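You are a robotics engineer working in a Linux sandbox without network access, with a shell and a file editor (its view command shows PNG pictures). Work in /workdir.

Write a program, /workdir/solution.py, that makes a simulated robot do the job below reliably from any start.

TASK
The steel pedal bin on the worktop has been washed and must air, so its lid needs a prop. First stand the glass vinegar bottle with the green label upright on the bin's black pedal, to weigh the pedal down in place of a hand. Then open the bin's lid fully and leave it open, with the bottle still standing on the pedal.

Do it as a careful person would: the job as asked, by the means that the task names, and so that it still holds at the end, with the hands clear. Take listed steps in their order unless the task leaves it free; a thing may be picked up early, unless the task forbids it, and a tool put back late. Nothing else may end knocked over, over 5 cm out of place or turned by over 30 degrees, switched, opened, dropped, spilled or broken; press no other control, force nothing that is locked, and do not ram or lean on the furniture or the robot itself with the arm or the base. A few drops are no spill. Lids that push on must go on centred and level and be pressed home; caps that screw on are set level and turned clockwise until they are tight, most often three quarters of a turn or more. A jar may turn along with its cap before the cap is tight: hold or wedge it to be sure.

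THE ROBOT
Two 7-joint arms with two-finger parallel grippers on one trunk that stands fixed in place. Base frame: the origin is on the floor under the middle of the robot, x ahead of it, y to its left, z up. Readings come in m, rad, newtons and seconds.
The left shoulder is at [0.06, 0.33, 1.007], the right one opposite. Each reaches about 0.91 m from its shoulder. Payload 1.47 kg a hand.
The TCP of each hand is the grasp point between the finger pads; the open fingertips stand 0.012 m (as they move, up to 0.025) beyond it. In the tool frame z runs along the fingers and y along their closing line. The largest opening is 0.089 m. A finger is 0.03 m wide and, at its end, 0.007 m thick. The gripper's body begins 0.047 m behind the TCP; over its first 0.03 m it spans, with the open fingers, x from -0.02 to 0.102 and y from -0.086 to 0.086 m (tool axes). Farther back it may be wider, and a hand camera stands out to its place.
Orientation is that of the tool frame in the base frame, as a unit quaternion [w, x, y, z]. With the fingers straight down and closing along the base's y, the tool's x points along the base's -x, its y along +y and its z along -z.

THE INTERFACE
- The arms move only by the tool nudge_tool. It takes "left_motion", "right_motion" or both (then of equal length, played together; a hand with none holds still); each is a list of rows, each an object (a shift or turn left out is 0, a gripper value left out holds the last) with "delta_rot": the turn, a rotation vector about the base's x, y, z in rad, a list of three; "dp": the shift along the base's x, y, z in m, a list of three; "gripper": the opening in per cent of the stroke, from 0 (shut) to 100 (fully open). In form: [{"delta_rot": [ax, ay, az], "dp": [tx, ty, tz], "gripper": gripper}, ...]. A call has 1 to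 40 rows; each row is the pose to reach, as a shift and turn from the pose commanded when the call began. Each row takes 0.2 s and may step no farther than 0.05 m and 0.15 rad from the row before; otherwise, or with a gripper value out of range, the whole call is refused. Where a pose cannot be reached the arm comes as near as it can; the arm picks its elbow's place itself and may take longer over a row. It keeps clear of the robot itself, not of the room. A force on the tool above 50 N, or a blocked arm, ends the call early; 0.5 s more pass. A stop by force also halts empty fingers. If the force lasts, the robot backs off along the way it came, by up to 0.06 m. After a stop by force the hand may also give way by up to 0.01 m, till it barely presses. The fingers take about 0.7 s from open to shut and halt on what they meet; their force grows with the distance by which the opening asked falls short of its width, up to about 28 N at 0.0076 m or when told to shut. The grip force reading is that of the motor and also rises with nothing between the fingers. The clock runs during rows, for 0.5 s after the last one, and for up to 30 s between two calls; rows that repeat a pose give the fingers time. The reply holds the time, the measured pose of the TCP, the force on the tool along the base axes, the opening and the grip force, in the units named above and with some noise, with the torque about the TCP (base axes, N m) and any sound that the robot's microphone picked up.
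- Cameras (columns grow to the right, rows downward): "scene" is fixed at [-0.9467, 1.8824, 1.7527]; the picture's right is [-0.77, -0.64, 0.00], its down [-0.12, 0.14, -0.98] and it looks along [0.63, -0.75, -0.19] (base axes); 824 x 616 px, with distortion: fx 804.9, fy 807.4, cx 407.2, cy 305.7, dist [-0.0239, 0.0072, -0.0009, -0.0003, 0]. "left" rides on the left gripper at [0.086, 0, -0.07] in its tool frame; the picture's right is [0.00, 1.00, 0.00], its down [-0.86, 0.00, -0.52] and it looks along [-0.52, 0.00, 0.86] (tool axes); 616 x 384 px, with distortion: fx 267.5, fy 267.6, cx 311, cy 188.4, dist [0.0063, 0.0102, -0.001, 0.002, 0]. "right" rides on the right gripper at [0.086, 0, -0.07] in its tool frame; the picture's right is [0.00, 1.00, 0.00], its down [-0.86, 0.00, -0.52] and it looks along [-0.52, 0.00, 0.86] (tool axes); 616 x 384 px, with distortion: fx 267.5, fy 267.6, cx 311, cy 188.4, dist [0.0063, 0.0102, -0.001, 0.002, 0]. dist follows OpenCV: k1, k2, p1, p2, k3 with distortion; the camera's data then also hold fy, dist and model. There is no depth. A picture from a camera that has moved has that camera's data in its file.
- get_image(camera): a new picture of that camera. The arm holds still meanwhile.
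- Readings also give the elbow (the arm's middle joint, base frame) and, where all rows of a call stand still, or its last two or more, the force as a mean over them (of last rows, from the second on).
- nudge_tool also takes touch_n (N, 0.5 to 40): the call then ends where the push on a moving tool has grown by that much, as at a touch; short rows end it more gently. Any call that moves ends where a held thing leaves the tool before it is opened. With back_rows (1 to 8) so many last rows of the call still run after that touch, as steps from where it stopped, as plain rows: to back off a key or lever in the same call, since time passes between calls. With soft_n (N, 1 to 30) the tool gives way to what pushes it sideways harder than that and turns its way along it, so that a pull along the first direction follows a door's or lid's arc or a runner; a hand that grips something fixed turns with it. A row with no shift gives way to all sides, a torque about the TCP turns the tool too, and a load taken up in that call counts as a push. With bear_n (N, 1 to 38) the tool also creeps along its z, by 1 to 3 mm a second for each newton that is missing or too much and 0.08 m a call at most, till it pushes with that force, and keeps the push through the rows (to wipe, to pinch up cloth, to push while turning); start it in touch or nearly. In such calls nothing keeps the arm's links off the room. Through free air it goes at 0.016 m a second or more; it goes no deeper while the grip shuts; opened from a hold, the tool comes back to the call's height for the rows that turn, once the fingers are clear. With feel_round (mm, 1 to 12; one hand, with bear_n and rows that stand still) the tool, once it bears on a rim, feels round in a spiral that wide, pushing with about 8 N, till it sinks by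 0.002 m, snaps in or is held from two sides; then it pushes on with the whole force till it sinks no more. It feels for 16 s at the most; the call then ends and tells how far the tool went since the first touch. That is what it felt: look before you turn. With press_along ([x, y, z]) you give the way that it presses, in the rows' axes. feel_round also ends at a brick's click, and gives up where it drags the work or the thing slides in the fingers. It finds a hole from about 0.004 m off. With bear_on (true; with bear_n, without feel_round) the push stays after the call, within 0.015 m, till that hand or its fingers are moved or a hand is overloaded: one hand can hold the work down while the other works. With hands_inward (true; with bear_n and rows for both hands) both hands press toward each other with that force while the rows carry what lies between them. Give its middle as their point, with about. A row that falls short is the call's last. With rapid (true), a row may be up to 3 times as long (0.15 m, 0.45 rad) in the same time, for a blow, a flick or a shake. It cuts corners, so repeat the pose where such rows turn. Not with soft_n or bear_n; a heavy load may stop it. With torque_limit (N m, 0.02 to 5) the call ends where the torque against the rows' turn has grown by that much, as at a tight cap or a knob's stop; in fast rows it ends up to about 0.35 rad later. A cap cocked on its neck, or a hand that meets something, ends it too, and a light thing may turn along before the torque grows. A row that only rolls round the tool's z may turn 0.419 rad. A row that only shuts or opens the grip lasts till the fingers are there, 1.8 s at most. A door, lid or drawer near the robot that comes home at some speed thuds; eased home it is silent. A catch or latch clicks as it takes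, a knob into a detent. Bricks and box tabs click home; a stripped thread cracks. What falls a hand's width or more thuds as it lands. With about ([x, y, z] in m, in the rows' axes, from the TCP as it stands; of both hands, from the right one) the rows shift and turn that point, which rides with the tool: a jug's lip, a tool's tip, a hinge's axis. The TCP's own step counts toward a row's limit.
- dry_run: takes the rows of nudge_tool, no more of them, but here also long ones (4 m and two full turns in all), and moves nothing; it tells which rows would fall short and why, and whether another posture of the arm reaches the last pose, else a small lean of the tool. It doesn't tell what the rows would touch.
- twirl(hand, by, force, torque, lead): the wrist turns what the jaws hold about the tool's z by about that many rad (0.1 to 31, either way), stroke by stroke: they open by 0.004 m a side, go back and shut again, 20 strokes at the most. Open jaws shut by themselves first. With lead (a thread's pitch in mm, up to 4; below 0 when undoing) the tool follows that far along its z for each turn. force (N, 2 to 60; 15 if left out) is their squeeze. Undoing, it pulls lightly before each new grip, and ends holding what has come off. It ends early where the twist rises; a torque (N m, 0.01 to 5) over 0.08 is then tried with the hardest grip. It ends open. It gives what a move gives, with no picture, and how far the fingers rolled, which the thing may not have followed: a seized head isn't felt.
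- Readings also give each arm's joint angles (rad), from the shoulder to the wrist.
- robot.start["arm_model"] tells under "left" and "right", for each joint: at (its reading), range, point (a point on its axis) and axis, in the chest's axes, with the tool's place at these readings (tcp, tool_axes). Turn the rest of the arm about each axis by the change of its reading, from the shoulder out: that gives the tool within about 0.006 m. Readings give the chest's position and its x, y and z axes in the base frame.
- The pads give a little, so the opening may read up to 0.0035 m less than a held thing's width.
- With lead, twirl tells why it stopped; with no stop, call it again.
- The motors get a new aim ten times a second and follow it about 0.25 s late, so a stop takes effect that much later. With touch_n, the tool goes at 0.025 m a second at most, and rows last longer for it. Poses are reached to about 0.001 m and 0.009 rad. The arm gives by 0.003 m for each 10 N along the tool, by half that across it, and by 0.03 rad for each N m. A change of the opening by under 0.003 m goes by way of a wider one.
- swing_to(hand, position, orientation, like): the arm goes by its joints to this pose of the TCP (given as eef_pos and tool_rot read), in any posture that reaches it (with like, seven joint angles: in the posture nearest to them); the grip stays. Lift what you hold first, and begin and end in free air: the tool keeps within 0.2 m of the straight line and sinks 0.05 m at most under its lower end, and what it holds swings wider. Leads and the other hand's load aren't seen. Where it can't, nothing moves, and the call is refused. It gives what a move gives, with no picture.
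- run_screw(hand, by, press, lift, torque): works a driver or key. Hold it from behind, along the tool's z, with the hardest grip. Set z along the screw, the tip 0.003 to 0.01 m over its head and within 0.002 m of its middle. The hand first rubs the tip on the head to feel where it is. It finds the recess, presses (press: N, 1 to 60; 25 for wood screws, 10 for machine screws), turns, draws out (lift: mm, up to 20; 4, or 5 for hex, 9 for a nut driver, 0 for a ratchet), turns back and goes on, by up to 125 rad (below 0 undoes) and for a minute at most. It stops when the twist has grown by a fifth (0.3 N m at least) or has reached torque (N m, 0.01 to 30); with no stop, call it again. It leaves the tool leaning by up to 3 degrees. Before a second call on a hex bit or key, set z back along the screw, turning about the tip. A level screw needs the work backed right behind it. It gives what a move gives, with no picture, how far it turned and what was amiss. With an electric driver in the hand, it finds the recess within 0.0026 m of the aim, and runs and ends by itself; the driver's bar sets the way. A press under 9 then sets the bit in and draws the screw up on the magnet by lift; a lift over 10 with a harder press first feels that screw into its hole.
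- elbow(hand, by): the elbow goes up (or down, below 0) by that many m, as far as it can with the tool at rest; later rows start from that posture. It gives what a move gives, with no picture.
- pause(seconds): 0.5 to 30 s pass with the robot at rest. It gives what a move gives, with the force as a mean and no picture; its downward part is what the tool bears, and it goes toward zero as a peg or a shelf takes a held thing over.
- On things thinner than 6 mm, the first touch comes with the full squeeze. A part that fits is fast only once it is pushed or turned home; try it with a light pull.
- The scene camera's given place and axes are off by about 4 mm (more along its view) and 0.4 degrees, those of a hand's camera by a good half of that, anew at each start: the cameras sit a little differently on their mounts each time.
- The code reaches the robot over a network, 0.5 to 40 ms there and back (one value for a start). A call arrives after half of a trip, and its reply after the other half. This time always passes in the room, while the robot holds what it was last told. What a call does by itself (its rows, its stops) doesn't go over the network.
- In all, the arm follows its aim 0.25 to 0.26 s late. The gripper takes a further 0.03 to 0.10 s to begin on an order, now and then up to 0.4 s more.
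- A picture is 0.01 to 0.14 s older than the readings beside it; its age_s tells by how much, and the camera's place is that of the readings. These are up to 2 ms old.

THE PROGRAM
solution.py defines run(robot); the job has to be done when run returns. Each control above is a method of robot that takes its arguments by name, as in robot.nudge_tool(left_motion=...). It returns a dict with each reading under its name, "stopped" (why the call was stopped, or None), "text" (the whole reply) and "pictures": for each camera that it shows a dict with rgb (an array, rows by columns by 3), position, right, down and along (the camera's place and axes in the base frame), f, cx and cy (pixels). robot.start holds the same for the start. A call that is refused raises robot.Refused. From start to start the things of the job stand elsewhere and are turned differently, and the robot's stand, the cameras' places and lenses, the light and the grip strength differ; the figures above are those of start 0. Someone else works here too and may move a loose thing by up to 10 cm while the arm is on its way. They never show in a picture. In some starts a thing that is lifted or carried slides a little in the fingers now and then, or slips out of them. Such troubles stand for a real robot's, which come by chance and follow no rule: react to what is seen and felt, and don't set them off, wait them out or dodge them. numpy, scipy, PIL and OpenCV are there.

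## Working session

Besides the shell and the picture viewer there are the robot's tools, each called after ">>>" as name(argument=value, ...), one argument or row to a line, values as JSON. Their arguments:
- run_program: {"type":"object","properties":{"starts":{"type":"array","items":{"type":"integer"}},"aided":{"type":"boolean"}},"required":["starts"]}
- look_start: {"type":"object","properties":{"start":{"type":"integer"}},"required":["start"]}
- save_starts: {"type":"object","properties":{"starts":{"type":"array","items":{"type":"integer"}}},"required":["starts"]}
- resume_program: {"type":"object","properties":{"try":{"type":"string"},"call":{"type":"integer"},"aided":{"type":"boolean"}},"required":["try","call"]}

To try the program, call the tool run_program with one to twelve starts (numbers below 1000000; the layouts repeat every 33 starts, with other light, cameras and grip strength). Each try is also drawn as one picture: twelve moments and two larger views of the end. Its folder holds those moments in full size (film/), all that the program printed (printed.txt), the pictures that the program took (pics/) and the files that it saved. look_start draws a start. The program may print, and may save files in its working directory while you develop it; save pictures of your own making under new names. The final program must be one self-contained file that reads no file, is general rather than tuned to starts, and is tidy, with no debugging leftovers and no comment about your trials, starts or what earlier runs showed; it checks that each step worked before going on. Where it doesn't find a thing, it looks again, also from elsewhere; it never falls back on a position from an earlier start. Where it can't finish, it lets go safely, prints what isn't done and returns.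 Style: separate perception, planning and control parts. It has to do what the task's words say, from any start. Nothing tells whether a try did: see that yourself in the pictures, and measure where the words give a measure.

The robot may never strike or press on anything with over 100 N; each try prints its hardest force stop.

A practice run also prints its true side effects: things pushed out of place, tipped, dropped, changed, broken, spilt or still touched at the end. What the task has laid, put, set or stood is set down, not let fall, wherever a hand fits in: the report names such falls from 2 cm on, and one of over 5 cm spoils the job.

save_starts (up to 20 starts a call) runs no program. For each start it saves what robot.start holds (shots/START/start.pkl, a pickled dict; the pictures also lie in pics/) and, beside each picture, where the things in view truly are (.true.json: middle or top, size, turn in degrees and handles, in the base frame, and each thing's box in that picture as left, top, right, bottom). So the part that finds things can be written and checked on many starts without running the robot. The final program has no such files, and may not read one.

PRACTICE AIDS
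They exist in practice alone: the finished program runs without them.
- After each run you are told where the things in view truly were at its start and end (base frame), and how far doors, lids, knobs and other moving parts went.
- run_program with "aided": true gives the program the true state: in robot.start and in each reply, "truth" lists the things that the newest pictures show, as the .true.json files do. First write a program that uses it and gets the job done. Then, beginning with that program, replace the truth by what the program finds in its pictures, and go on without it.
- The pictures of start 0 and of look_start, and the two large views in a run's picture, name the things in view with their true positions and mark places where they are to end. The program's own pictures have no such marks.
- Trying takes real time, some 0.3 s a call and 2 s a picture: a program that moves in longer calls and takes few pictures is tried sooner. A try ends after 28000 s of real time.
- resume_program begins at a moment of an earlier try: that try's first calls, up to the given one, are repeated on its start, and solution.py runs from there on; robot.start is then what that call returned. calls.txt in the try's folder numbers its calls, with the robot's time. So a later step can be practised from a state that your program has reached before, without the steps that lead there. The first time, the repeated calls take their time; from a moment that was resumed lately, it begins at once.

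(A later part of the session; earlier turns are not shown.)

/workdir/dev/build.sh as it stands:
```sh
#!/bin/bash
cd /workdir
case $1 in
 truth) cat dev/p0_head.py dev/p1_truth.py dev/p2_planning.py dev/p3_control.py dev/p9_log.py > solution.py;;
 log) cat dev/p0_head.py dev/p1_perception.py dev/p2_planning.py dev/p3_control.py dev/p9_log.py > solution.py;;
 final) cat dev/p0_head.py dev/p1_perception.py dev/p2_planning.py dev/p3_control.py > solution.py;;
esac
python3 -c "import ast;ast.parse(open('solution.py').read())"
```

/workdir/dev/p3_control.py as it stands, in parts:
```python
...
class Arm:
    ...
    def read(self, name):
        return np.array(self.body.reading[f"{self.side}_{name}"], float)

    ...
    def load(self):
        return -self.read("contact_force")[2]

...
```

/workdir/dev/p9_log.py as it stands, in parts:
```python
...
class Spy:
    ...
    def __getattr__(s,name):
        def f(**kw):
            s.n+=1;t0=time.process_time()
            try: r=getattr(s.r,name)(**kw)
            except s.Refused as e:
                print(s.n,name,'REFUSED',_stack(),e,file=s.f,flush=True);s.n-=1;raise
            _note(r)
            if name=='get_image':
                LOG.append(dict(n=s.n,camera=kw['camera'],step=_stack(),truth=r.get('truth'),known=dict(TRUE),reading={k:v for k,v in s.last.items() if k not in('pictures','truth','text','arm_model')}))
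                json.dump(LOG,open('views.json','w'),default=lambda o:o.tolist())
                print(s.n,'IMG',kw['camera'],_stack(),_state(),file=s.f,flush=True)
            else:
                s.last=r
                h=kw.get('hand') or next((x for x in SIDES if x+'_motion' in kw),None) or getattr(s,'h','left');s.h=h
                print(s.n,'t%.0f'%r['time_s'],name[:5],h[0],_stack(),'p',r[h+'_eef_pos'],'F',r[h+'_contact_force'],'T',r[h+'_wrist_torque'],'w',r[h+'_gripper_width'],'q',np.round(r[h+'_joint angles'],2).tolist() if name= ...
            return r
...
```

>>> run_program(
  starts=[0],
  aided=true,
)

```text
start 0: the program ran to its end; ended at 144 s after 79 calls; force stops 0; side effects: none; picture: runs/009_start0/film.png
truly, at the start (base frame, m): condiment bottle middle [0.488, 0.315, 1.03], turned -80.0 degrees; pedal middle [0.44, 0.5, 0.953], turned to -0.0 degrees (shut 0.0, open 6.0); pedal bin lid middle [0.589, 0.5, 1.277], turned to -0.0 degrees (shut 0.0, open 94.0); lid middle [0.488, 0.315, 1.141], turned -80.0 degrees; pedal bin middle [0.59, 0.5, 1.086], turned -90.0 degrees
truly, at the end (base frame, m): condiment bottle middle [0.425, 0.482, 1.046], turned -77.0 degrees; pedal middle [0.441, 0.5, 0.925], turned to 6.5 degrees (shut 0.0, open 6.0); pedal bin lid middle [0.738, 0.5, 1.388], turned to 94.0 degrees (shut 0.0, open 94.0); lid middle [0.413, 0.482, 1.156], turned -77.0 degrees
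truly, parts that move: pedal turns from 0 (shut) to 6 (open) degrees: -0 at the start, -0 to 6.5 on the way, 6.5 at the end; pedal bin lid turns from 0 (shut) to 94 (open) degrees: -0 at the start, -0 to 94 on the way, 94 at the end; middle drawer slides from 0 (shut) to 380 (open) mm: 0 at the start, 0 to 0 on the way, 0 at the end; plate cupboard door turns from 0 (shut) to 92 (open) degrees: 0 at the start, 0 to 0 on the way, 0 at the end
Done: the bottle stands on the pedal and the lid is fully open.
79 calls; cpu 13 B [0.165 0.018 0.132] tilt 7 cap [0.177 0.018 0.242] bin [0.59 0.5 ] lid 94.0
```

```bash
cd /workdir; cut -c1-260 runs/009_start0/log.txt; ls runs/009_start0 runs/009_start0/pics
```

```text
1 t1 swing l survey_bin>look_at>travel p [0.348, 0.3597, 1.3166] F [-1.2, 0.1, 0.2] T [-0.03, -0.01, -0.04] w 0.0889 q [1.27, -0.62, -0.48, 1.41, -0.65, 2.18, -2.03] B [0.102 0.185 0.116] tilt 0 cap [0.102 0.185 0.227] bin [0.59 0.5 ] lid -0.0 
2 IMG left survey_bin>look_at B [0.102 0.185 0.116] tilt 0 cap [0.102 0.185 0.227] bin [0.59 0.5 ] lid -0.0
3 t3 swing l find_bottle>look_at>travel p [0.3154, 0.3006, 1.3137] F [0.1, 0.3, -0.9] T [-0.04, 0.0, -0.01] w 0.0889 q [1.34, -0.69, -0.37, 1.49, -0.55, 2.16, -2.2] B [0.102 0.185 0.116] tilt 0 cap [0.102 0.185 0.227] bin [0.59 0.5 ] lid -0.0 
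4 IMG left find_bottle>look_at B [0.102 0.185 0.116] tilt 0 cap [0.102 0.185 0.227] bin [0.59 0.5 ] lid -0.0
5 t12 swing l weigh_pedal>plan_carry>travel p [0.3704, 0.3232, 1.2786] F [-0.2, 0.0, 1.1] T [0.03, 0.04, 0.02] w 0.0889 q [1.32, -0.9, -0.39, 1.81, -0.75, 1.87, -2.3] B [0.102 0.185 0.116] tilt 0 cap [0.102 0.185 0.227] bin [0.59 0.5 ] lid -0.0 
6 t13 swing l weigh_pedal>plan_carry>travel p [0.4075, 0.3176, 1.2465] F [0.5, -1.2, 0.6] T [0.03, 0.0, 0.0] w 0.0889 q [1.34, -1.13, -0.42, 2.13, -0.96, 1.59, -2.38] B [0.102 0.185 0.116] tilt 0 cap [0.102 0.185 0.227] bin [0.59 0.5 ] lid -0.0 
7 t15 nudge l weigh_pedal>pick>grip p [0.4075, 0.3178, 1.2467] F [-0.2, -1.0, 0.7] T [-0.02, 0.02, -0.03] w 0.0661 q  B [0.102 0.185 0.116] tilt 0 cap [0.102 0.185 0.227] bin [0.59 0.5 ] lid -0.0 
8 IMG left weigh_pedal>pick B [0.102 0.185 0.116] tilt 0 cap [0.102 0.185 0.227] bin [0.59 0.5 ] lid -0.0
9 t17 nudge l weigh_pedal>pick>reach p [0.4486, 0.3164, 1.1884] F [0.5, 0.1, 0.2] T [0.02, 0.0, -0.02] w 0.0661 q  B [0.102 0.185 0.116] tilt 0 cap [0.102 0.185 0.227] bin [0.59 0.5 ] lid -0.0 
10 IMG left weigh_pedal>pick B [0.102 0.185 0.116] tilt 0 cap [0.102 0.185 0.227] bin [0.59 0.5 ] lid -0.0
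11 t19 nudge l weigh_pedal>pick>reach p [0.4677, 0.3164, 1.161] F [0.7, -0.4, -0.2] T [0.0, 0.02, 0.0] w 0.0661 q  B [0.102 0.185 0.116] tilt 0 cap [0.102 0.185 0.227] bin [0.59 0.5 ] lid -0.0 
12 IMG left weigh_pedal>pick B [0.102 0.185 0.116] tilt 0 cap [0.102 0.185 0.227] bin [0.59 0.5 ] lid -0.0
13 t21 nudge l weigh_pedal>pick>reach p [0.4883, 0.3145, 1.1334] F [0.0, -1.1, 1.0] T [0.04, -0.01, 0.0] w 0.0661 q  B [0.102 0.185 0.116] tilt 0 cap [0.102 0.185 0.227] bin [0.59 0.5 ] lid -0.0 
14 t22 nudge l weigh_pedal>pick>reach p [0.4882, 0.3149, 1.1321] F [-1.0, 0.2, -0.5] T [-0.04, 0.04, -0.03] w 0.0661 q  B [0.102 0.185 0.116] tilt 0 cap [0.102 0.185 0.227] bin [0.59 0.5 ] lid -0.0 
15 t24 nudge l weigh_pedal>pick>grip p [0.4882, 0.315, 1.1321] F [0.0, 0.6, 0.6] T [-0.01, 0.0, -0.05] w 0.0305 q  B [0.102 0.185 0.116] tilt 0 cap [0.102 0.185 0.227] bin [0.59 0.5 ] lid -0.0 
16 IMG left weigh_pedal>pick>check B [0.102 0.185 0.116] tilt 0 cap [0.102 0.185 0.227] bin [0.59 0.5 ] lid -0.0
17 t26 nudge l weigh_pedal>bring>carry p [0.4883, 0.315, 1.1495] F [-0.6, 0.2, -9.0] T [0.05, 0.0, -0.02] w 0.0305 q  B [0.102 0.185 0.134] tilt 0 cap [0.102 0.185 0.245] bin [0.59 0.5 ] lid -0.0 
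18 IMG left weigh_pedal>bring>check B [0.102 0.185 0.134] tilt 0 cap [0.102 0.185 0.245] bin [0.59 0.5 ] lid -0.0
19 t30 nudge l weigh_pedal>bring>carry p [0.4283, 0.4018, 1.1494] F [-0.4, -0.8, -9.0] T [0.0, -0.03, 0.0] w 0.0305 q  B [0.162 0.098 0.134] tilt 0 cap [0.162 0.098 0.245] bin [0.59 0.5 ] lid -0.0 
20 IMG left weigh_pedal>bring>check B [0.162 0.098 0.134] tilt 0 cap [0.162 0.098 0.245] bin [0.59 0.5 ] lid -0.0
21 t31 nudge l weigh_pedal>bring>carry p [0.4205, 0.4033, 1.1911] F [0.7, -0.4, -8.8] T [-0.02, 0.06, -0.03] w 0.0305 q  B [0.165 0.097 0.176] tilt 3 cap [0.17  0.097 0.286] bin [0.59 0.5 ] lid -0.0 
22 IMG left weigh_pedal>bring>check B [0.165 0.097 0.176] tilt 3 cap [0.17  0.097 0.286] bin [0.59 0.5 ] lid -0.0
23 t34 nudge l weigh_pedal>bring>carry p [0.4176, 0.4833, 1.1917] F [-1.0, 0.6, -7.7] T [0.01, 0.05, -0.03] w 0.0305 q  B [0.168 0.017 0.176] tilt 2 cap [0.173 0.017 0.287] bin [0.59 0.5 ] lid -0.0 
24 IMG left weigh_pedal>bring>check B [0.168 0.017 0.176] tilt 2 cap [0.173 0.017 0.287] bin [0.59 0.5 ] lid -0.0
25 t35 pause l weigh_pedal>bring>creep_to_wall>torque p [0.4176, 0.4832, 1.1917] F [-0.7, 0.5, -8.5] T [0.02, 0.05, -0.03] w 0.0305 q  B [0.168 0.017 0.176] tilt 2 cap [0.173 0.017 0.287] bin [0.59 0.5 ] lid -0.0 
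26 t36 pause l weigh_pedal>bring>creep_to_wall>torque p [0.4176, 0.4832, 1.1917] F [-0.5, 0.5, -8.4] T [-0.03, 0.06, 0.02] w 0.0305 q  B [0.168 0.017 0.176] tilt 2 cap [0.173 0.017 0.287] bin [0.59 0.5 ] lid -0.0 
27 t37 pause l weigh_pedal>bring>creep_to_wall>torque p [0.4176, 0.4832, 1.1917] F [-0.1, 0.9, -8.9] T [0.03, 0.04, -0.01] w 0.0305 q  B [0.168 0.017 0.176] tilt 2 cap [0.173 0.017 0.287] bin [0.59 0.5 ] lid -0.0 
28 t38 pause l weigh_pedal>bring>creep_to_wall>torque p [0.4176, 0.4832, 1.1917] F [-0.1, -0.8, -8.4] T [-0.01, 0.02, -0.01] w 0.0305 q  B [0.168 0.017 0.176] tilt 2 cap [0.173 0.017 0.287] bin [0.59 0.5 ] lid -0.0 
29 t39 pause l weigh_pedal>bring>creep_to_wall>torque p [0.4176, 0.4832, 1.1917] F [-0.2, -0.4, -7.6] T [0.04, 0.04, 0.0] w 0.0305 q  B [0.168 0.017 0.176] tilt 2 cap [0.173 0.017 0.287] bin [0.59 0.5 ] lid -0.0 
30 t40 nudge l weigh_pedal>bring>creep_to_wall p [0.4194, 0.4832, 1.1923] F [1.3, -0.5, -9.0] T [-0.02, 0.03, -0.02] w 0.0305 q  B [0.166 0.017 0.177] tilt 2 cap [0.171 0.017 0.288] bin [0.59 0.5 ] lid -0.0 
31 t42 nudge l weigh_pedal>bring>creep_to_wall p [0.4205, 0.4826, 1.1922] F [-0.6, -1.2, -8.7] T [0.02, 0.03, 0.02] w 0.0305 q  B [0.165 0.018 0.177] tilt 2 cap [0.17  0.017 0.288] bin [0.59 0.5 ] lid -0.0 
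32 t43 nudge l weigh_pedal>bring>creep_to_wall p [0.4214, 0.4828, 1.1919] F [-0.9, 0.4, -7.7] T [-0.02, 0.01, -0.01] w 0.0305 q  B [0.164 0.017 0.176] tilt 2 cap [0.169 0.017 0.287] bin [0.59 0.5 ] lid -0.0 
33 t44 nudge l weigh_pedal>bring>creep_to_wall p [0.4231, 0.4829, 1.1922] F [0.3, -1.2, -9.4] T [-0.02, 0.05, 0.0] w 0.0305 q  B [0.163 0.017 0.177] tilt 2 cap [0.167 0.017 0.288] bin [0.59 0.5 ] lid -0.0 
34 t46 nudge l weigh_pedal>bring>creep_to_wall p [0.424, 0.4825, 1.193] F [-0.2, -0.3, -7.9] T [0.0, 0.0, -0.02] w 0.0305 q  B [0.162 0.018 0.177] tilt 2 cap [0.167 0.017 0.288] bin [0.59 0.5 ] lid -0.0 
35 t47 nudge l weigh_pedal>bring>creep_to_wall p [0.4248, 0.4826, 1.1926] F [-0.8, -0.8, -8.7] T [-0.04, 0.03, 0.02] w 0.0305 q  B [0.161 0.018 0.177] tilt 2 cap [0.166 0.017 0.288] bin [0.59 0.5 ] lid -0.0 
36 t48 nudge l weigh_pedal>bring>creep_to_wall p [0.4254, 0.4828, 1.1923] F [-0.1, 0.2, -8.2] T [-0.04, 0.03, 0.0] w 0.0305 q  B [0.16  0.017 0.177] tilt 2 cap [0.165 0.017 0.288] bin [0.59 0.5 ] lid -0.0 
37 t49 nudge l weigh_pedal>bring>creep_to_wall p [0.4277, 0.4829, 1.1932] F [-0.6, -0.1, -8.2] T [0.0, 0.03, 0.01] w 0.0305 q  B [0.158 0.017 0.177] tilt 2 cap [0.163 0.017 0.288] bin [0.59 0.5 ] lid -0.0 
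38 t51 nudge l weigh_pedal>bring>creep_to_wall p [0.4283, 0.4824, 1.1924] F [0.2, 0.7, -8.1] T [0.04, 0.04, 0.02] w 0.0305 q  B [0.157 0.018 0.177] tilt 2 cap [0.162 0.018 0.288] bin [0.59 0.5 ] lid -0.0 
39 t52 nudge l weigh_pedal>bring>creep_to_wall p [0.4292, 0.4826, 1.1919] F [-0.5, -0.1, -7.7] T [-0.01, 0.02, 0.01] w 0.0305 q  B [0.157 0.018 0.177] tilt 2 cap [0.161 0.017 0.287] bin [0.59 0.5 ] lid -0.0 
40 t53 nudge l weigh_pedal>bring>creep_to_wall p [0.4303, 0.4823, 1.1922] F [-0.9, 0.0, -7.5] T [-0.02, 0.15, -0.01] w 0.0305 q  B [0.156 0.018 0.177] tilt 2 cap [0.16  0.018 0.288] bin [0.59 0.5 ] lid -0.0 
41 t54 pause l weigh_pedal>bring>creep_to_wall>torque p [0.4303, 0.4823, 1.1923] F [-0.1, 0.8, -8.9] T [-0.03, 0.13, 0.02] w 0.0305 q  B [0.156 0.018 0.177] tilt 2 cap [0.16  0.018 0.288] bin [0.59 0.5 ] lid -0.0 
42 t55 pause l weigh_pedal>bring>creep_to_wall>torque p [0.4303, 0.4823, 1.1923] F [0.5, 0.4, -8.5] T [0.02, 0.12, -0.02] w 0.0305 q  B [0.156 0.018 0.177] tilt 2 cap [0.16  0.018 0.288] bin [0.59 0.5 ] lid -0.0 
43 t57 nudge l weigh_pedal>bring>creep_to_wall p [0.4315, 0.4828, 1.1919] F [-1.5, 0.3, -8.4] T [0.01, 0.23, 0.0] w 0.0305 q  B [0.155 0.018 0.176] tilt 2 cap [0.159 0.017 0.287] bin [0.59 0.5 ] lid -0.0 
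44 t58 pause l weigh_pedal>bring>creep_to_wall>torque p [0.4315, 0.4827, 1.1919] F [-0.7, -0.2, -8.6] T [0.01, 0.21, 0.0] w 0.0305 q  B [0.155 0.018 0.176] tilt 2 cap [0.159 0.017 0.287] bin [0.59 0.5 ] lid -0.0 
45 t59 pause l weigh_pedal>bring>creep_to_wall>torque p [0.4316, 0.4827, 1.1919] F [-1.0, -0.8, -7.9] T [0.01, 0.12, 0.0] w 0.0305 q  B [0.155 0.018 0.176] tilt 2 cap [0.159 0.017 0.287] bin [0.59 0.5 ] lid -0.0 
46 t66 nudge l weigh_pedal>bring>lower p [0.4308, 0.4824, 1.1768] F [0.5, 0.4, -7.7] T [-0.01, 0.04, 0.01] w 0.0305 q  B [0.156 0.018 0.161] tilt 2 cap [0.159 0.018 0.272] bin [0.59 0.5 ] lid -0.0 STOP stopped in row 36 (left hand): the force on the tool chang
47 t67 pause l weigh_pedal>bring>lower p [0.4308, 0.4825, 1.1768] F [0.7, -0.2, -7.4] T [0.01, 0.01, -0.01] w 0.0305 q  B [0.156 0.018 0.161] tilt 2 cap [0.159 0.018 0.272] bin [0.59 0.5 ] lid -0.0 
48 t69 nudge l weigh_pedal>bring>lower p [0.4312, 0.4825, 1.1767] F [-0.1, -0.6, -4.3] T [-0.03, 0.13, 0.0] w 0.0305 q  B [0.155 0.018 0.161] tilt 2 cap [0.159 0.018 0.272] bin [0.59 0.5 ] lid -0.0 
49 t70 pause l weigh_pedal>bring>lower p [0.4312, 0.4825, 1.1767] F [-0.4, -0.3, -3.6] T [0.0, 0.1, 0.03] w 0.0305 q  B [0.155 0.018 0.161] tilt 2 cap [0.159 0.018 0.272] bin [0.59 0.5 ] lid -0.0 
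50 t71 nudge l weigh_pedal>bring>lower p [0.4312, 0.4825, 1.1767] F [0.0, -0.7, -3.7] T [-0.05, 0.08, 0.01] w 0.0305 q  B [0.155 0.018 0.161] tilt 2 cap [0.159 0.018 0.272] bin [0.59 0.5 ] lid -0.0 
51 t72 pause l weigh_pedal>bring>lower p [0.4312, 0.4825, 1.1767] F [0.2, 0.4, -4.0] T [-0.01, 0.04, -0.01] w 0.0305 q  B [0.155 0.018 0.161] tilt 2 cap [0.159 0.018 0.272] bin [0.59 0.5 ] lid -0.0 
52 t73 nudge l weigh_pedal>bring>lower p [0.4313, 0.4824, 1.1767] F [0.7, -0.5, -0.3] T [-0.02, 0.13, 0.0] w 0.0305 q  B [0.155 0.018 0.161] tilt 2 cap [0.159 0.018 0.272] bin [0.59 0.5 ] lid -0.0 
53 t74 pause l weigh_pedal>bring>lower p [0.4313, 0.4824, 1.1767] F [-0.4, 0.6, 0.1] T [-0.01, 0.06, 0.0] w 0.0305 q  B [0.155 0.018 0.161] tilt 2 cap [0.159 0.018 0.272] bin [0.59 0.5 ] lid -0.0 
54 t77 nudge l weigh_pedal>bring>straighten p [0.4378, 0.4824, 1.176] F [1.0, -1.6, 0.4] T [0.02, 0.01, 0.03] w 0.0305 q  B [0.152 0.018 0.161] tilt 0 cap [0.152 0.018 0.272] bin [0.59 0.5 ] lid -0.0 
55 t80 nudge l weigh_pedal>bring>release>grip p [0.438, 0.4823, 1.1761] F [-1.0, 0.3, 0.8] T [0.02, 0.01, 0.01] w 0.0524 q  B [0.152 0.018 0.16 ] tilt 0 cap [0.152 0.018 0.271] bin [0.59 0.5 ] lid -0.0 
56 t83 nudge l weigh_pedal>bring>release p [0.3778, 0.4823, 1.2588] F [-0.8, -0.8, -0.2] T [-0.01, -0.02, 0.01] w 0.0524 q  B [0.152 0.018 0.16 ] tilt 0 cap [0.152 0.018 0.271] bin [0.59 0.5 ] lid -0.0 
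57 IMG left weigh_pedal B [0.152 0.018 0.16 ] tilt 0 cap [0.152 0.018 0.271] bin [0.59 0.5 ] lid -0.0
58 t87 nudge l open_lid>plan_opening>grip p [0.3778, 0.4823, 1.2588] F [-0.6, 0.8, -0.7] T [0.05, -0.01, 0.01] w 0.0 q  B [0.152 0.018 0.16 ] tilt 0 cap [0.152 0.018 0.271] bin [0.59 0.5 ] lid -0.0 
59 t91 swing l open_lid>plan_opening>travel p [0.3532, 0.4929, 1.2588] F [-1.0, -0.6, -1.0] T [-0.02, -0.07, 0.05] w 0.0 q [-0.67, -0.69, -0.19, 2.04, -2.54, -0.86, -0.8] B [0.152 0.018 0.16 ] tilt 0 cap [0.152 0.018 0.271] bin [0.59 0.5 ] lid -0.0 
60 t92 swing l open_lid>plan_opening>travel p [0.3943, 0.4432, 1.4032] F [-0.4, 0.5, -0.5] T [0.01, -0.03, -0.01] w 0.0 q [-0.36, -0.83, -0.22, 2.09, -2.24, -0.37, -1.16] B [0.152 0.018 0.16 ] tilt 0 cap [0.152 0.018 0.271] bin [0.59 0.5 ] lid -0.0 
61 t93 swing l open_lid>plan_opening>travel p [0.3566, 0.4435, 1.5087] F [-1.0, 0.0, -0.6] T [-0.05, 0.0, -0.02] w 0.0 q [-0.03, -0.98, -0.26, 2.12, -1.98, 0.1, -1.47] B [0.152 0.018 0.16 ] tilt 0 cap [0.152 0.018 0.271] bin [0.59 0.5 ] lid -0.0 
62 t95 swing l open_lid>plan_opening>travel p [0.3244, 0.4986, 1.5131] F [-0.5, 0.2, -0.8] T [0.01, 0.03, 0.0] w 0.0 q [0.29, -1.12, -0.29, 2.16, -1.67, 0.58, -1.82] B [0.152 0.018 0.16 ] tilt 0 cap [0.152 0.018 0.271] bin [0.59 0.5 ] lid -0.0 
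63 t96 swing l open_lid>plan_opening>travel p [0.3404, 0.5329, 1.4145] F [0.4, -0.2, 1.2] T [0.01, 0.02, 0.04] w 0.0 q [0.63, -1.28, -0.33, 2.2, -1.39, 1.07, -2.17] B [0.152 0.018 0.16 ] tilt 0 cap [0.152 0.018 0.271] bin [0.59 0.5 ] lid -0.0 
64 t97 swing l open_lid>plan_opening>travel p [0.353, 0.4924, 1.2666] F [-0.4, -0.5, 0.0] T [0.01, 0.01, 0.04] w 0.0 q [0.94, -1.41, -0.37, 2.24, -1.09, 1.54, -2.52] B [0.152 0.018 0.16 ] tilt 0 cap [0.152 0.018 0.271] bin [0.59 0.5 ] lid -0.0 
65 t99 nudge l open_lid>raise_lid>reach p [0.4285, 0.4925, 1.2512] F [-0.7, 0.4, 0.8] T [-0.01, 0.0, 0.01] w 0.0 q  B [0.152 0.018 0.16 ] tilt 0 cap [0.152 0.018 0.271] bin [0.59 0.5 ] lid -0.0 
66 t103 nudge l open_lid>raise_lid p [0.4401, 0.4933, 1.2505] F [-0.7, 0.8, -1.1] T [0.04, -0.02, 0.02] w 0.0 q  B [0.152 0.018 0.16 ] tilt 0 cap [0.152 0.018 0.271] bin [0.59 0.5 ] lid 0.3 STOP stopped in row 18 (left hand): the force on the tool changed by a
67 t105 nudge l open_lid>raise_lid>reach p [0.433, 0.4927, 1.2495] F [0.0, -0.2, 0.3] T [0.0, 0.03, 0.0] w 0.0 q  B [0.152 0.018 0.16 ] tilt 0 cap [0.152 0.018 0.271] bin [0.59 0.5 ] lid -0.0 
68 t113 nudge l open_lid>raise_lid p [0.4764, 0.4929, 1.4017] F [0.6, -0.5, -0.5] T [0.01, -0.01, 0.01] w 0.0 q  B [0.159 0.018 0.146] tilt 3 cap [0.165 0.018 0.257] bin [0.59 0.5 ] lid 33.9 
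69 t120 nudge l open_lid>raise_lid p [0.5686, 0.493, 1.4786] F [0.4, 0.6, -0.3] T [0.01, 0.01, -0.03] w 0.0 q  B [0.165 0.018 0.132] tilt 7 cap [0.177 0.018 0.242] bin [0.59 0.5 ] lid 68.2 
70 t122 pause l open_lid>raise_lid p [0.5686, 0.4931, 1.4786] F [-0.1, 0.0, 0.3] T [0.0, 0.0, 0.05] w 0.0 q  B [0.165 0.018 0.132] tilt 7 cap [0.177 0.018 0.242] bin [0.59 0.5 ] lid 68.2 
71 t124 nudge l open_lid>push_lid p [0.5813, 0.4934, 1.4215] F [0.1, 0.5, 0.0] T [0.0, -0.02, -0.01] w 0.0 q  B [0.165 0.018 0.132] tilt 7 cap [0.177 0.018 0.242] bin [0.59 0.5 ] lid 68.2 
72 t130 nudge l open_lid>push_lid p [0.6769, 0.4927, 1.4533] F [-0.6, 0.3, 0.1] T [0.0, 0.02, 0.01] w 0.0 q  B [0.165 0.018 0.132] tilt 7 cap [0.177 0.018 0.242] bin [0.59 0.5 ] lid 87.5 
73 t138 nudge l open_lid>push_lid p [0.7004, 0.4938, 1.4537] F [-1.1, 0.1, 0.2] T [-0.03, -0.02, -0.02] w 0.0 q  B [0.165 0.018 0.132] tilt 7 cap [0.177 0.018 0.242] bin [0.59 0.5 ] lid 94.0 STOP stopped in row 37 (left hand): the force on the tool changed by 
74 t142 nudge l open_lid>push_lid p [0.506, 0.4412, 1.4728] F [0.3, 0.1, -0.3] T [0.0, 0.01, -0.01] w 0.0 q  B [0.165 0.018 0.132] tilt 7 cap [0.177 0.018 0.242] bin [0.59 0.5 ] lid 94.0 
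75 IMG left open_lid B [0.165 0.018 0.132] tilt 7 cap [0.177 0.018 0.242] bin [0.59 0.5 ] lid 94.0
76 IMG scene open_lid B [0.165 0.018 0.132] tilt 7 cap [0.177 0.018 0.242] bin [0.59 0.5 ] lid 94.0
77 t143 swing l open_lid>look_at>travel p [0.4182, 0.4611, 1.41] F [0.9, 1.8, 0.1] T [0.01, 0.0, 0.0] w 0.0 q [1.05, -0.92, -0.39, 1.72, -1.08, 1.52, -2.45] B [0.165 0.018 0.132] tilt 7 cap [0.177 0.018 0.242] bin [0.59 0.5 ] lid 94.0 
78 t144 swing l open_lid>look_at>travel p [0.2881, 0.427, 1.3466] F [0.4, -0.5, 0.2] T [0.03, 0.01, -0.01] w 0.0 q [0.95, -0.94, -0.22, 1.64, -0.72, 2.0, -2.52] B [0.165 0.018 0.132] tilt 7 cap [0.177 0.018 0.242] bin [0.59 0.5 ] lid 94.0 
79 IMG left open_lid>look_at B [0.165 0.018 0.132] tilt 7 cap [0.177 0.018 0.242] bin [0.59 0.5 ] lid 94.0
runs/009_start0:
calls.txt
film
film.png
log.txt
pics
printed.txt
solution.py
start.pkl
views.json

runs/009_start0/pics:
000_left.json
000_left.png
000_right.json
000_right.png
000_scene.json
000_scene.png
002_left.json
002_left.png
004_left.json
004_left.png
009_left.json
009_left.png
012_left.json
012_left.png
014_left.json
014_left.png
019_left.json
019_left.png
021_left.json
021_left.png
024_left.json
024_left.png
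026_left.json
026_left.png
028_left.json
028_left.png
070_left.json
070_left.png
095_left.json
095_left.png
096_scene.json
096_scene.png
099_left.json
099_left.png
```

View /workdir/runs/009_start0/film.png

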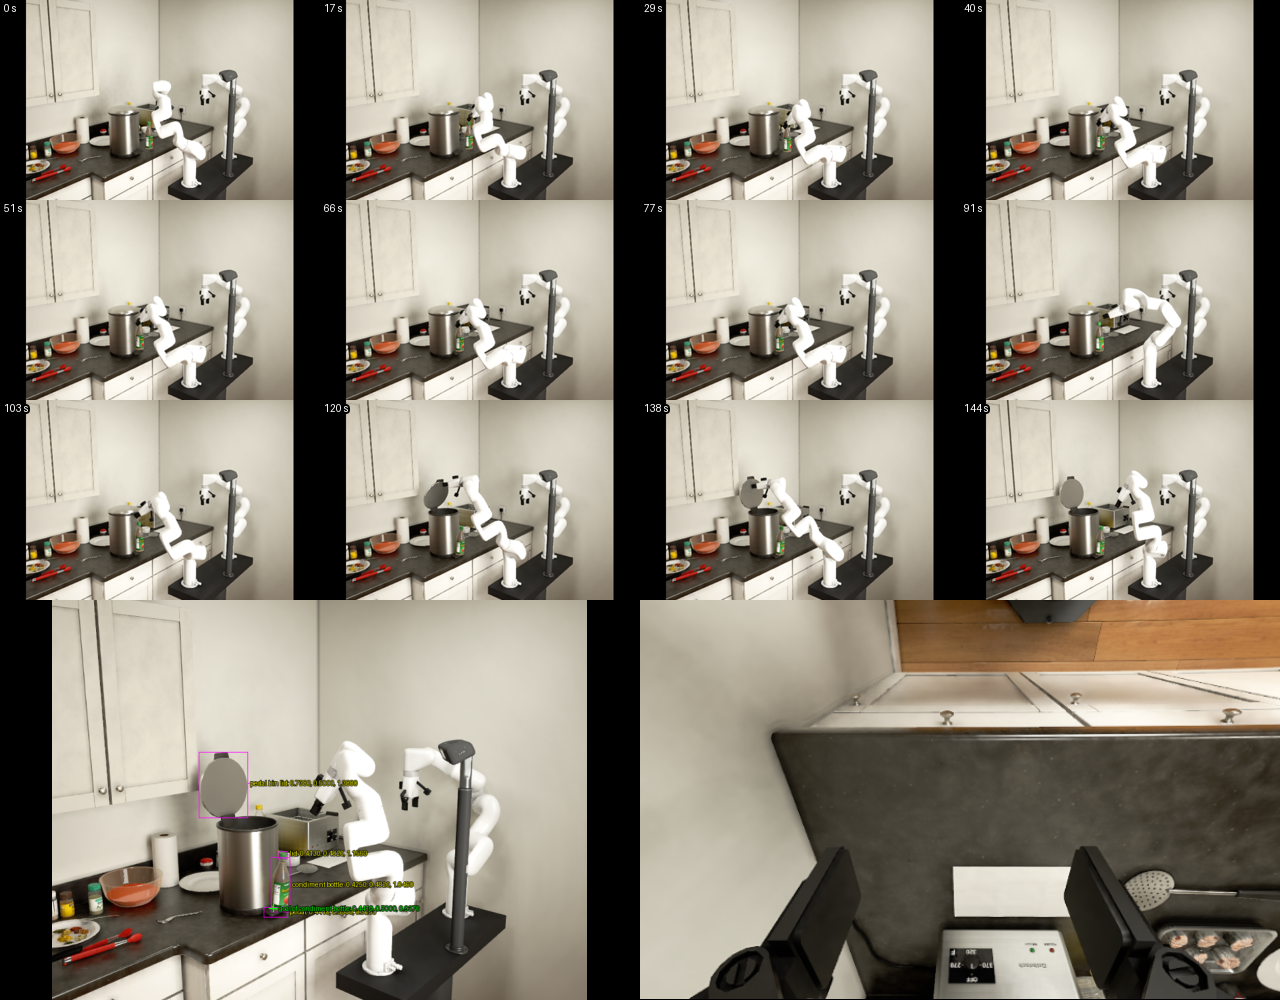

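```bash
cd /workdir; python3 - <<'E'
p='dev/p9_log.py';s=open(p).read()
s=s.replace("np.round(r[h+'_joint angles'],2).tolist() if name=='swing_to' else ''","(np.round(r[h+'_joint angles'],2).tolist() if name!='pause' else ''),(('like',np.round(kw['like'],2).tolist(),'MISS '+r['text'][:200] if np.abs(np.array(kw['like'])-r[h+'_joint angles']).max()>.1 else '') if name=='swing_to' else '')")
open(p,'w').write(s)
E
sed -n 55,62p runs/009_start0/calls.txt; python3 - <<'E'
import json
V=json.load(open('/workdir/runs/009_start0/views.json'))
for v in V: print(v['n'],v['step'],v['reading']['left_joint angles'],[t['name'] for t in v['truth'] or []])
E
dev/build.sh truth
```

```text
55 80.1 s nudge_tool
56 83.0 s nudge_tool
57 83.0 s get_image
58 87.2 s nudge_tool
59 90.8 s swing_to
60 92.1 s swing_to
61 93.3 s swing_to
62 94.7 s swing_to
2 survey_bin>look_at [1.271, -0.623, -0.478, 1.408, -0.646, 2.18, -2.028] ['condiment bottle', 'pedal', 'pedal bin lid', 'lid', 'pedal bin']
4 find_bottle>look_at [1.342, -0.686, -0.374, 1.487, -0.552, 2.159, -2.196] ['condiment bottle', 'pedal', 'pedal bin lid', 'lid']
8 weigh_pedal>pick [1.342, -1.134, -0.417, 2.128, -0.96, 1.588, -2.382] ['condiment bottle', 'pedal', 'pedal bin lid', 'lid', 'pedal bin']
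10 weigh_pedal>pick [1.34, -1.169, -0.569, 2.264, -1.065, 1.438, -2.354] ['condiment bottle', 'pedal', 'pedal bin lid', 'lid', 'pedal bin', 'skimmer']
12 weigh_pedal>pick [1.354, -1.178, -0.648, 2.309, -1.131, 1.381, -2.327] ['condiment bottle', 'pedal', 'pedal bin lid', 'lid', 'pedal bin', 'skimmer', 'raw fish steak', 'middle drawer', 'raw fish steak']
16 weigh_pedal>pick>check [1.365, -1.173, -0.742, 2.346, -1.196, 1.299, -2.316] ['condiment bottle', 'pedal', 'pedal bin lid', 'lid', 'pedal bin', 'skimmer', 'raw fish steak', 'middle drawer', 'raw fish steak', 'raw fish steak', 'fish tray']
18 weigh_pedal>bring>check [1.384, -1.157, -0.716, 2.297, -1.171, 1.333, -2.33] ['condiment bottle', 'pedal', 'pedal bin lid', 'lid', 'pedal bin', 'skimmer', 'raw fish steak', 'raw fish steak', 'middle drawer', 'raw fish steak']
20 weigh_pedal>bring>check [1.169, -1.389, -0.609, 2.391, -1.115, 1.461, -2.489] ['condiment bottle', 'pedal', 'pedal bin lid', 'lid', 'pedal bin', 'skimmer']
22 weigh_pedal>bring>check [1.187, -1.372, -0.536, 2.316, -1.086, 1.491, -2.51] ['condiment bottle', 'pedal', 'pedal bin lid', 'lid', 'pedal bin']
24 weigh_pedal>bring>check [1.133, -1.466, -0.59, 2.239, -1.122, 1.538, -2.688] ['condiment bottle', 'pedal', 'pedal bin lid', 'lid', 'pedal bin']
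57 weigh_pedal [1.129, -1.333, -0.452, 2.033, -0.977, 1.681, -2.728] ['condiment bottle', 'pedal', 'pedal bin lid', 'lid', 'pedal bin']
75 open_lid [1.225, -0.918, -0.548, 1.778, -1.487, 1.089, -2.358] ['condiment bottle', 'pedal', 'pedal bin lid', 'lid']
76 open_lid [1.225, -0.918, -0.548, 1.778, -1.487, 1.089, -2.358] ['condiment bottle', 'pedal', 'pedal bin lid', 'lid']
79 open_lid>look_at [0.946, -0.935, -0.22, 1.639, -0.721, 2.005, -2.524] ['condiment bottle', 'pedal', 'pedal bin lid', 'lid']
```

>>> run_program(
  starts=[0,7,23],
  aided=true,
)

```text
start 0: the program ran to its end; ended at 146 s after 82 calls; force stops 0; side effects: none; picture: runs/010_start0/film.png
truly, at the start (base frame, m): condiment bottle middle [0.488, 0.315, 1.03], turned -80.0 degrees; pedal middle [0.44, 0.5, 0.953], turned to -0.0 degrees (shut 0.0, open 6.0); pedal bin lid middle [0.589, 0.5, 1.277], turned to -0.0 degrees (shut 0.0, open 94.0); lid middle [0.488, 0.315, 1.141], turned -80.0 degrees; pedal bin middle [0.59, 0.5, 1.086], turned -90.0 degrees
truly, at the end (base frame, m): condiment bottle middle [0.425, 0.48, 1.046], turned -76.0 degrees; pedal middle [0.441, 0.5, 0.925], turned to 6.5 degrees (shut 0.0, open 6.0); pedal bin lid middle [0.738, 0.5, 1.388], turned to 94.0 degrees (shut 0.0, open 94.0); lid middle [0.412, 0.48, 1.156], turned -76.0 degrees
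truly, parts that move: pedal turns from 0 (shut) to 6 (open) degrees: -0 at the start, -0 to 6.5 on the way, 6.5 at the end; pedal bin lid turns from 0 (shut) to 94 (open) degrees: -0 at the start, -0 to 94 on the way, 94 at the end; middle drawer slides from 0 (shut) to 380 (open) mm: 0 at the start, 0 to 0 on the way, 0 at the end; plate cupboard door turns from 0 (shut) to 92 (open) degrees: 0 at the start, 0 to 0 on the way, 0 at the end
Done: the bottle stands on the pedal and the lid is fully open.
82 calls; cpu 11 B [0.165 0.02  0.132] tilt 7 cap [0.178 0.02  0.242] bin [0.59 0.5 ] lid 94.0

start 7: the program ran to its end; ended at 159 s after 89 calls; force stops 0; side effects: none; picture: runs/010_start7/film.png
truly, at the start (base frame, m): condiment bottle middle [0.823, -0.175, 1.03], turned -95.0 degrees; pedal middle [0.523, 0.099, 0.953], turned to -0.0 degrees (shut 0.0, open 6.0); pedal bin lid middle [0.629, 0.204, 1.277], turned to -0.0 degrees (shut 0.0, open 94.0); fork middle [0.509, 0.474, 0.925], turned 123.0 degrees; pedal bin middle [0.629, 0.205, 1.086], turned -45.0 degrees
truly, at the end (base frame, m): condiment bottle middle [0.53, 0.071, 1.046], turned -58.0 degrees; pedal middle [0.524, 0.1, 0.925], turned to 6.5 degrees (shut 0.0, open 6.0); pedal bin lid middle [0.734, 0.31, 1.388], turned to 94.0 degrees (shut 0.0, open 94.0); lid middle [0.521, 0.062, 1.156], turned -58.0 degrees; plate cupboard door middle [0.627, 0.555, 1.735], turned to 0.0 degrees (shut 0.0, open 92.0)
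truly, parts that move: pedal turns from 0 (shut) to 6 (open) degrees: -0 at the start, -0 to 6.5 on the way, 6.5 at the end; pedal bin lid turns from 0 (shut) to 94 (open) degrees: -0 at the start, -0 to 94 on the way, 94 at the end; plate cupboard door turns from 0 (shut) to 92 (open) degrees: 0 at the start, 0 to 0 on the way, 0 at the end
Done: the bottle stands on the pedal and the lid is fully open.
89 calls; cpu 11 B [0.1652 0.024  0.132 ] tilt 7 cap [0.1779 0.024  0.242 ] bin [0.63  0.205] lid 94.0

start 23: the program ran to its end; ended at 166 s after 92 calls; force stops 0; side effects: none; picture: runs/010_start23/film.png
truly, at the start (base frame, m): condiment bottle middle [0.357, 0.19, 1.03], turned -79.0 degrees; pedal middle [0.24, 0.6, 0.953], turned to -0.0 degrees (shut 0.0, open 6.0); pedal bin lid middle [0.389, 0.6, 1.277], turned to -0.0 degrees (shut 0.0, open 94.0); lid middle [0.357, 0.19, 1.141], turned -79.0 degrees; skimmer middle [0.49, 0.25, 0.923], turned -92.0 degrees; deep fryer plug middle [0.59, -0.496, 1.044], turned -180.0 degrees; pedal bin middle [0.39, 0.6, 1.086], turned -90.0 degrees; deep fryer heat dial middle [0.598, -0.215, 1.004], turned to 270.0 degrees (shut 270.0, open 0.0); sheet of paper towel middle [0.505, -0.11, 0.914]; raw fish steak middle [0.627, 0.363, 0.933], turned -65.0 degrees; raw fish steak middle [0.629, 0.3, 0.93], turned -18.0 degrees; raw fish steak middle [0.628, 0.237, 0.931], turned 29.0 degrees
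truly, at the end (base frame, m): condiment bottle middle [0.225, 0.584, 1.046], turned -42.0 degrees; pedal middle [0.241, 0.6, 0.925], turned to 6.5 degrees (shut 0.0, open 6.0); pedal bin lid middle [0.538, 0.6, 1.388], turned to 94.0 degrees (shut 0.0, open 94.0); lid middle [0.212, 0.584, 1.156], turned -42.0 degrees; deep fryer plug middle [0.59, -0.496, 1.044], turned -180.0 degrees; deep fryer heat dial middle [0.598, -0.215, 1.004], turned to 270.0 degrees (shut 270.0, open 0.0); sheet of paper towel middle [0.505, -0.11, 0.914]
truly, parts that move: pedal turns from 0 (shut) to 6 (open) degrees: -0 at the start, -0 to 6.5 on the way, 6.5 at the end; pedal bin lid turns from 0 (shut) to 94 (open) degrees: -0 at the start, -0 to 94 on the way, 94 at the end; deep fryer heat dial turns from 270 (shut) to 0 (open) degrees: 270 at the start, 270 to 270 on the way, 270 at the end; middle drawer slides from 0 (shut) to 380 (open) mm: 0 at the start, 0 to 0 on the way, 0 at the end; plate cupboard door turns from 0 (shut) to 92 (open) degrees: 0 at the start, 0 to 0 on the way, 0 at the end
Done: the bottle stands on the pedal and the lid is fully open.
92 calls; cpu 13 B [0.165 0.016 0.132] tilt 7 cap [0.178 0.016 0.242] bin [0.39 0.6 ] lid 94.0
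```

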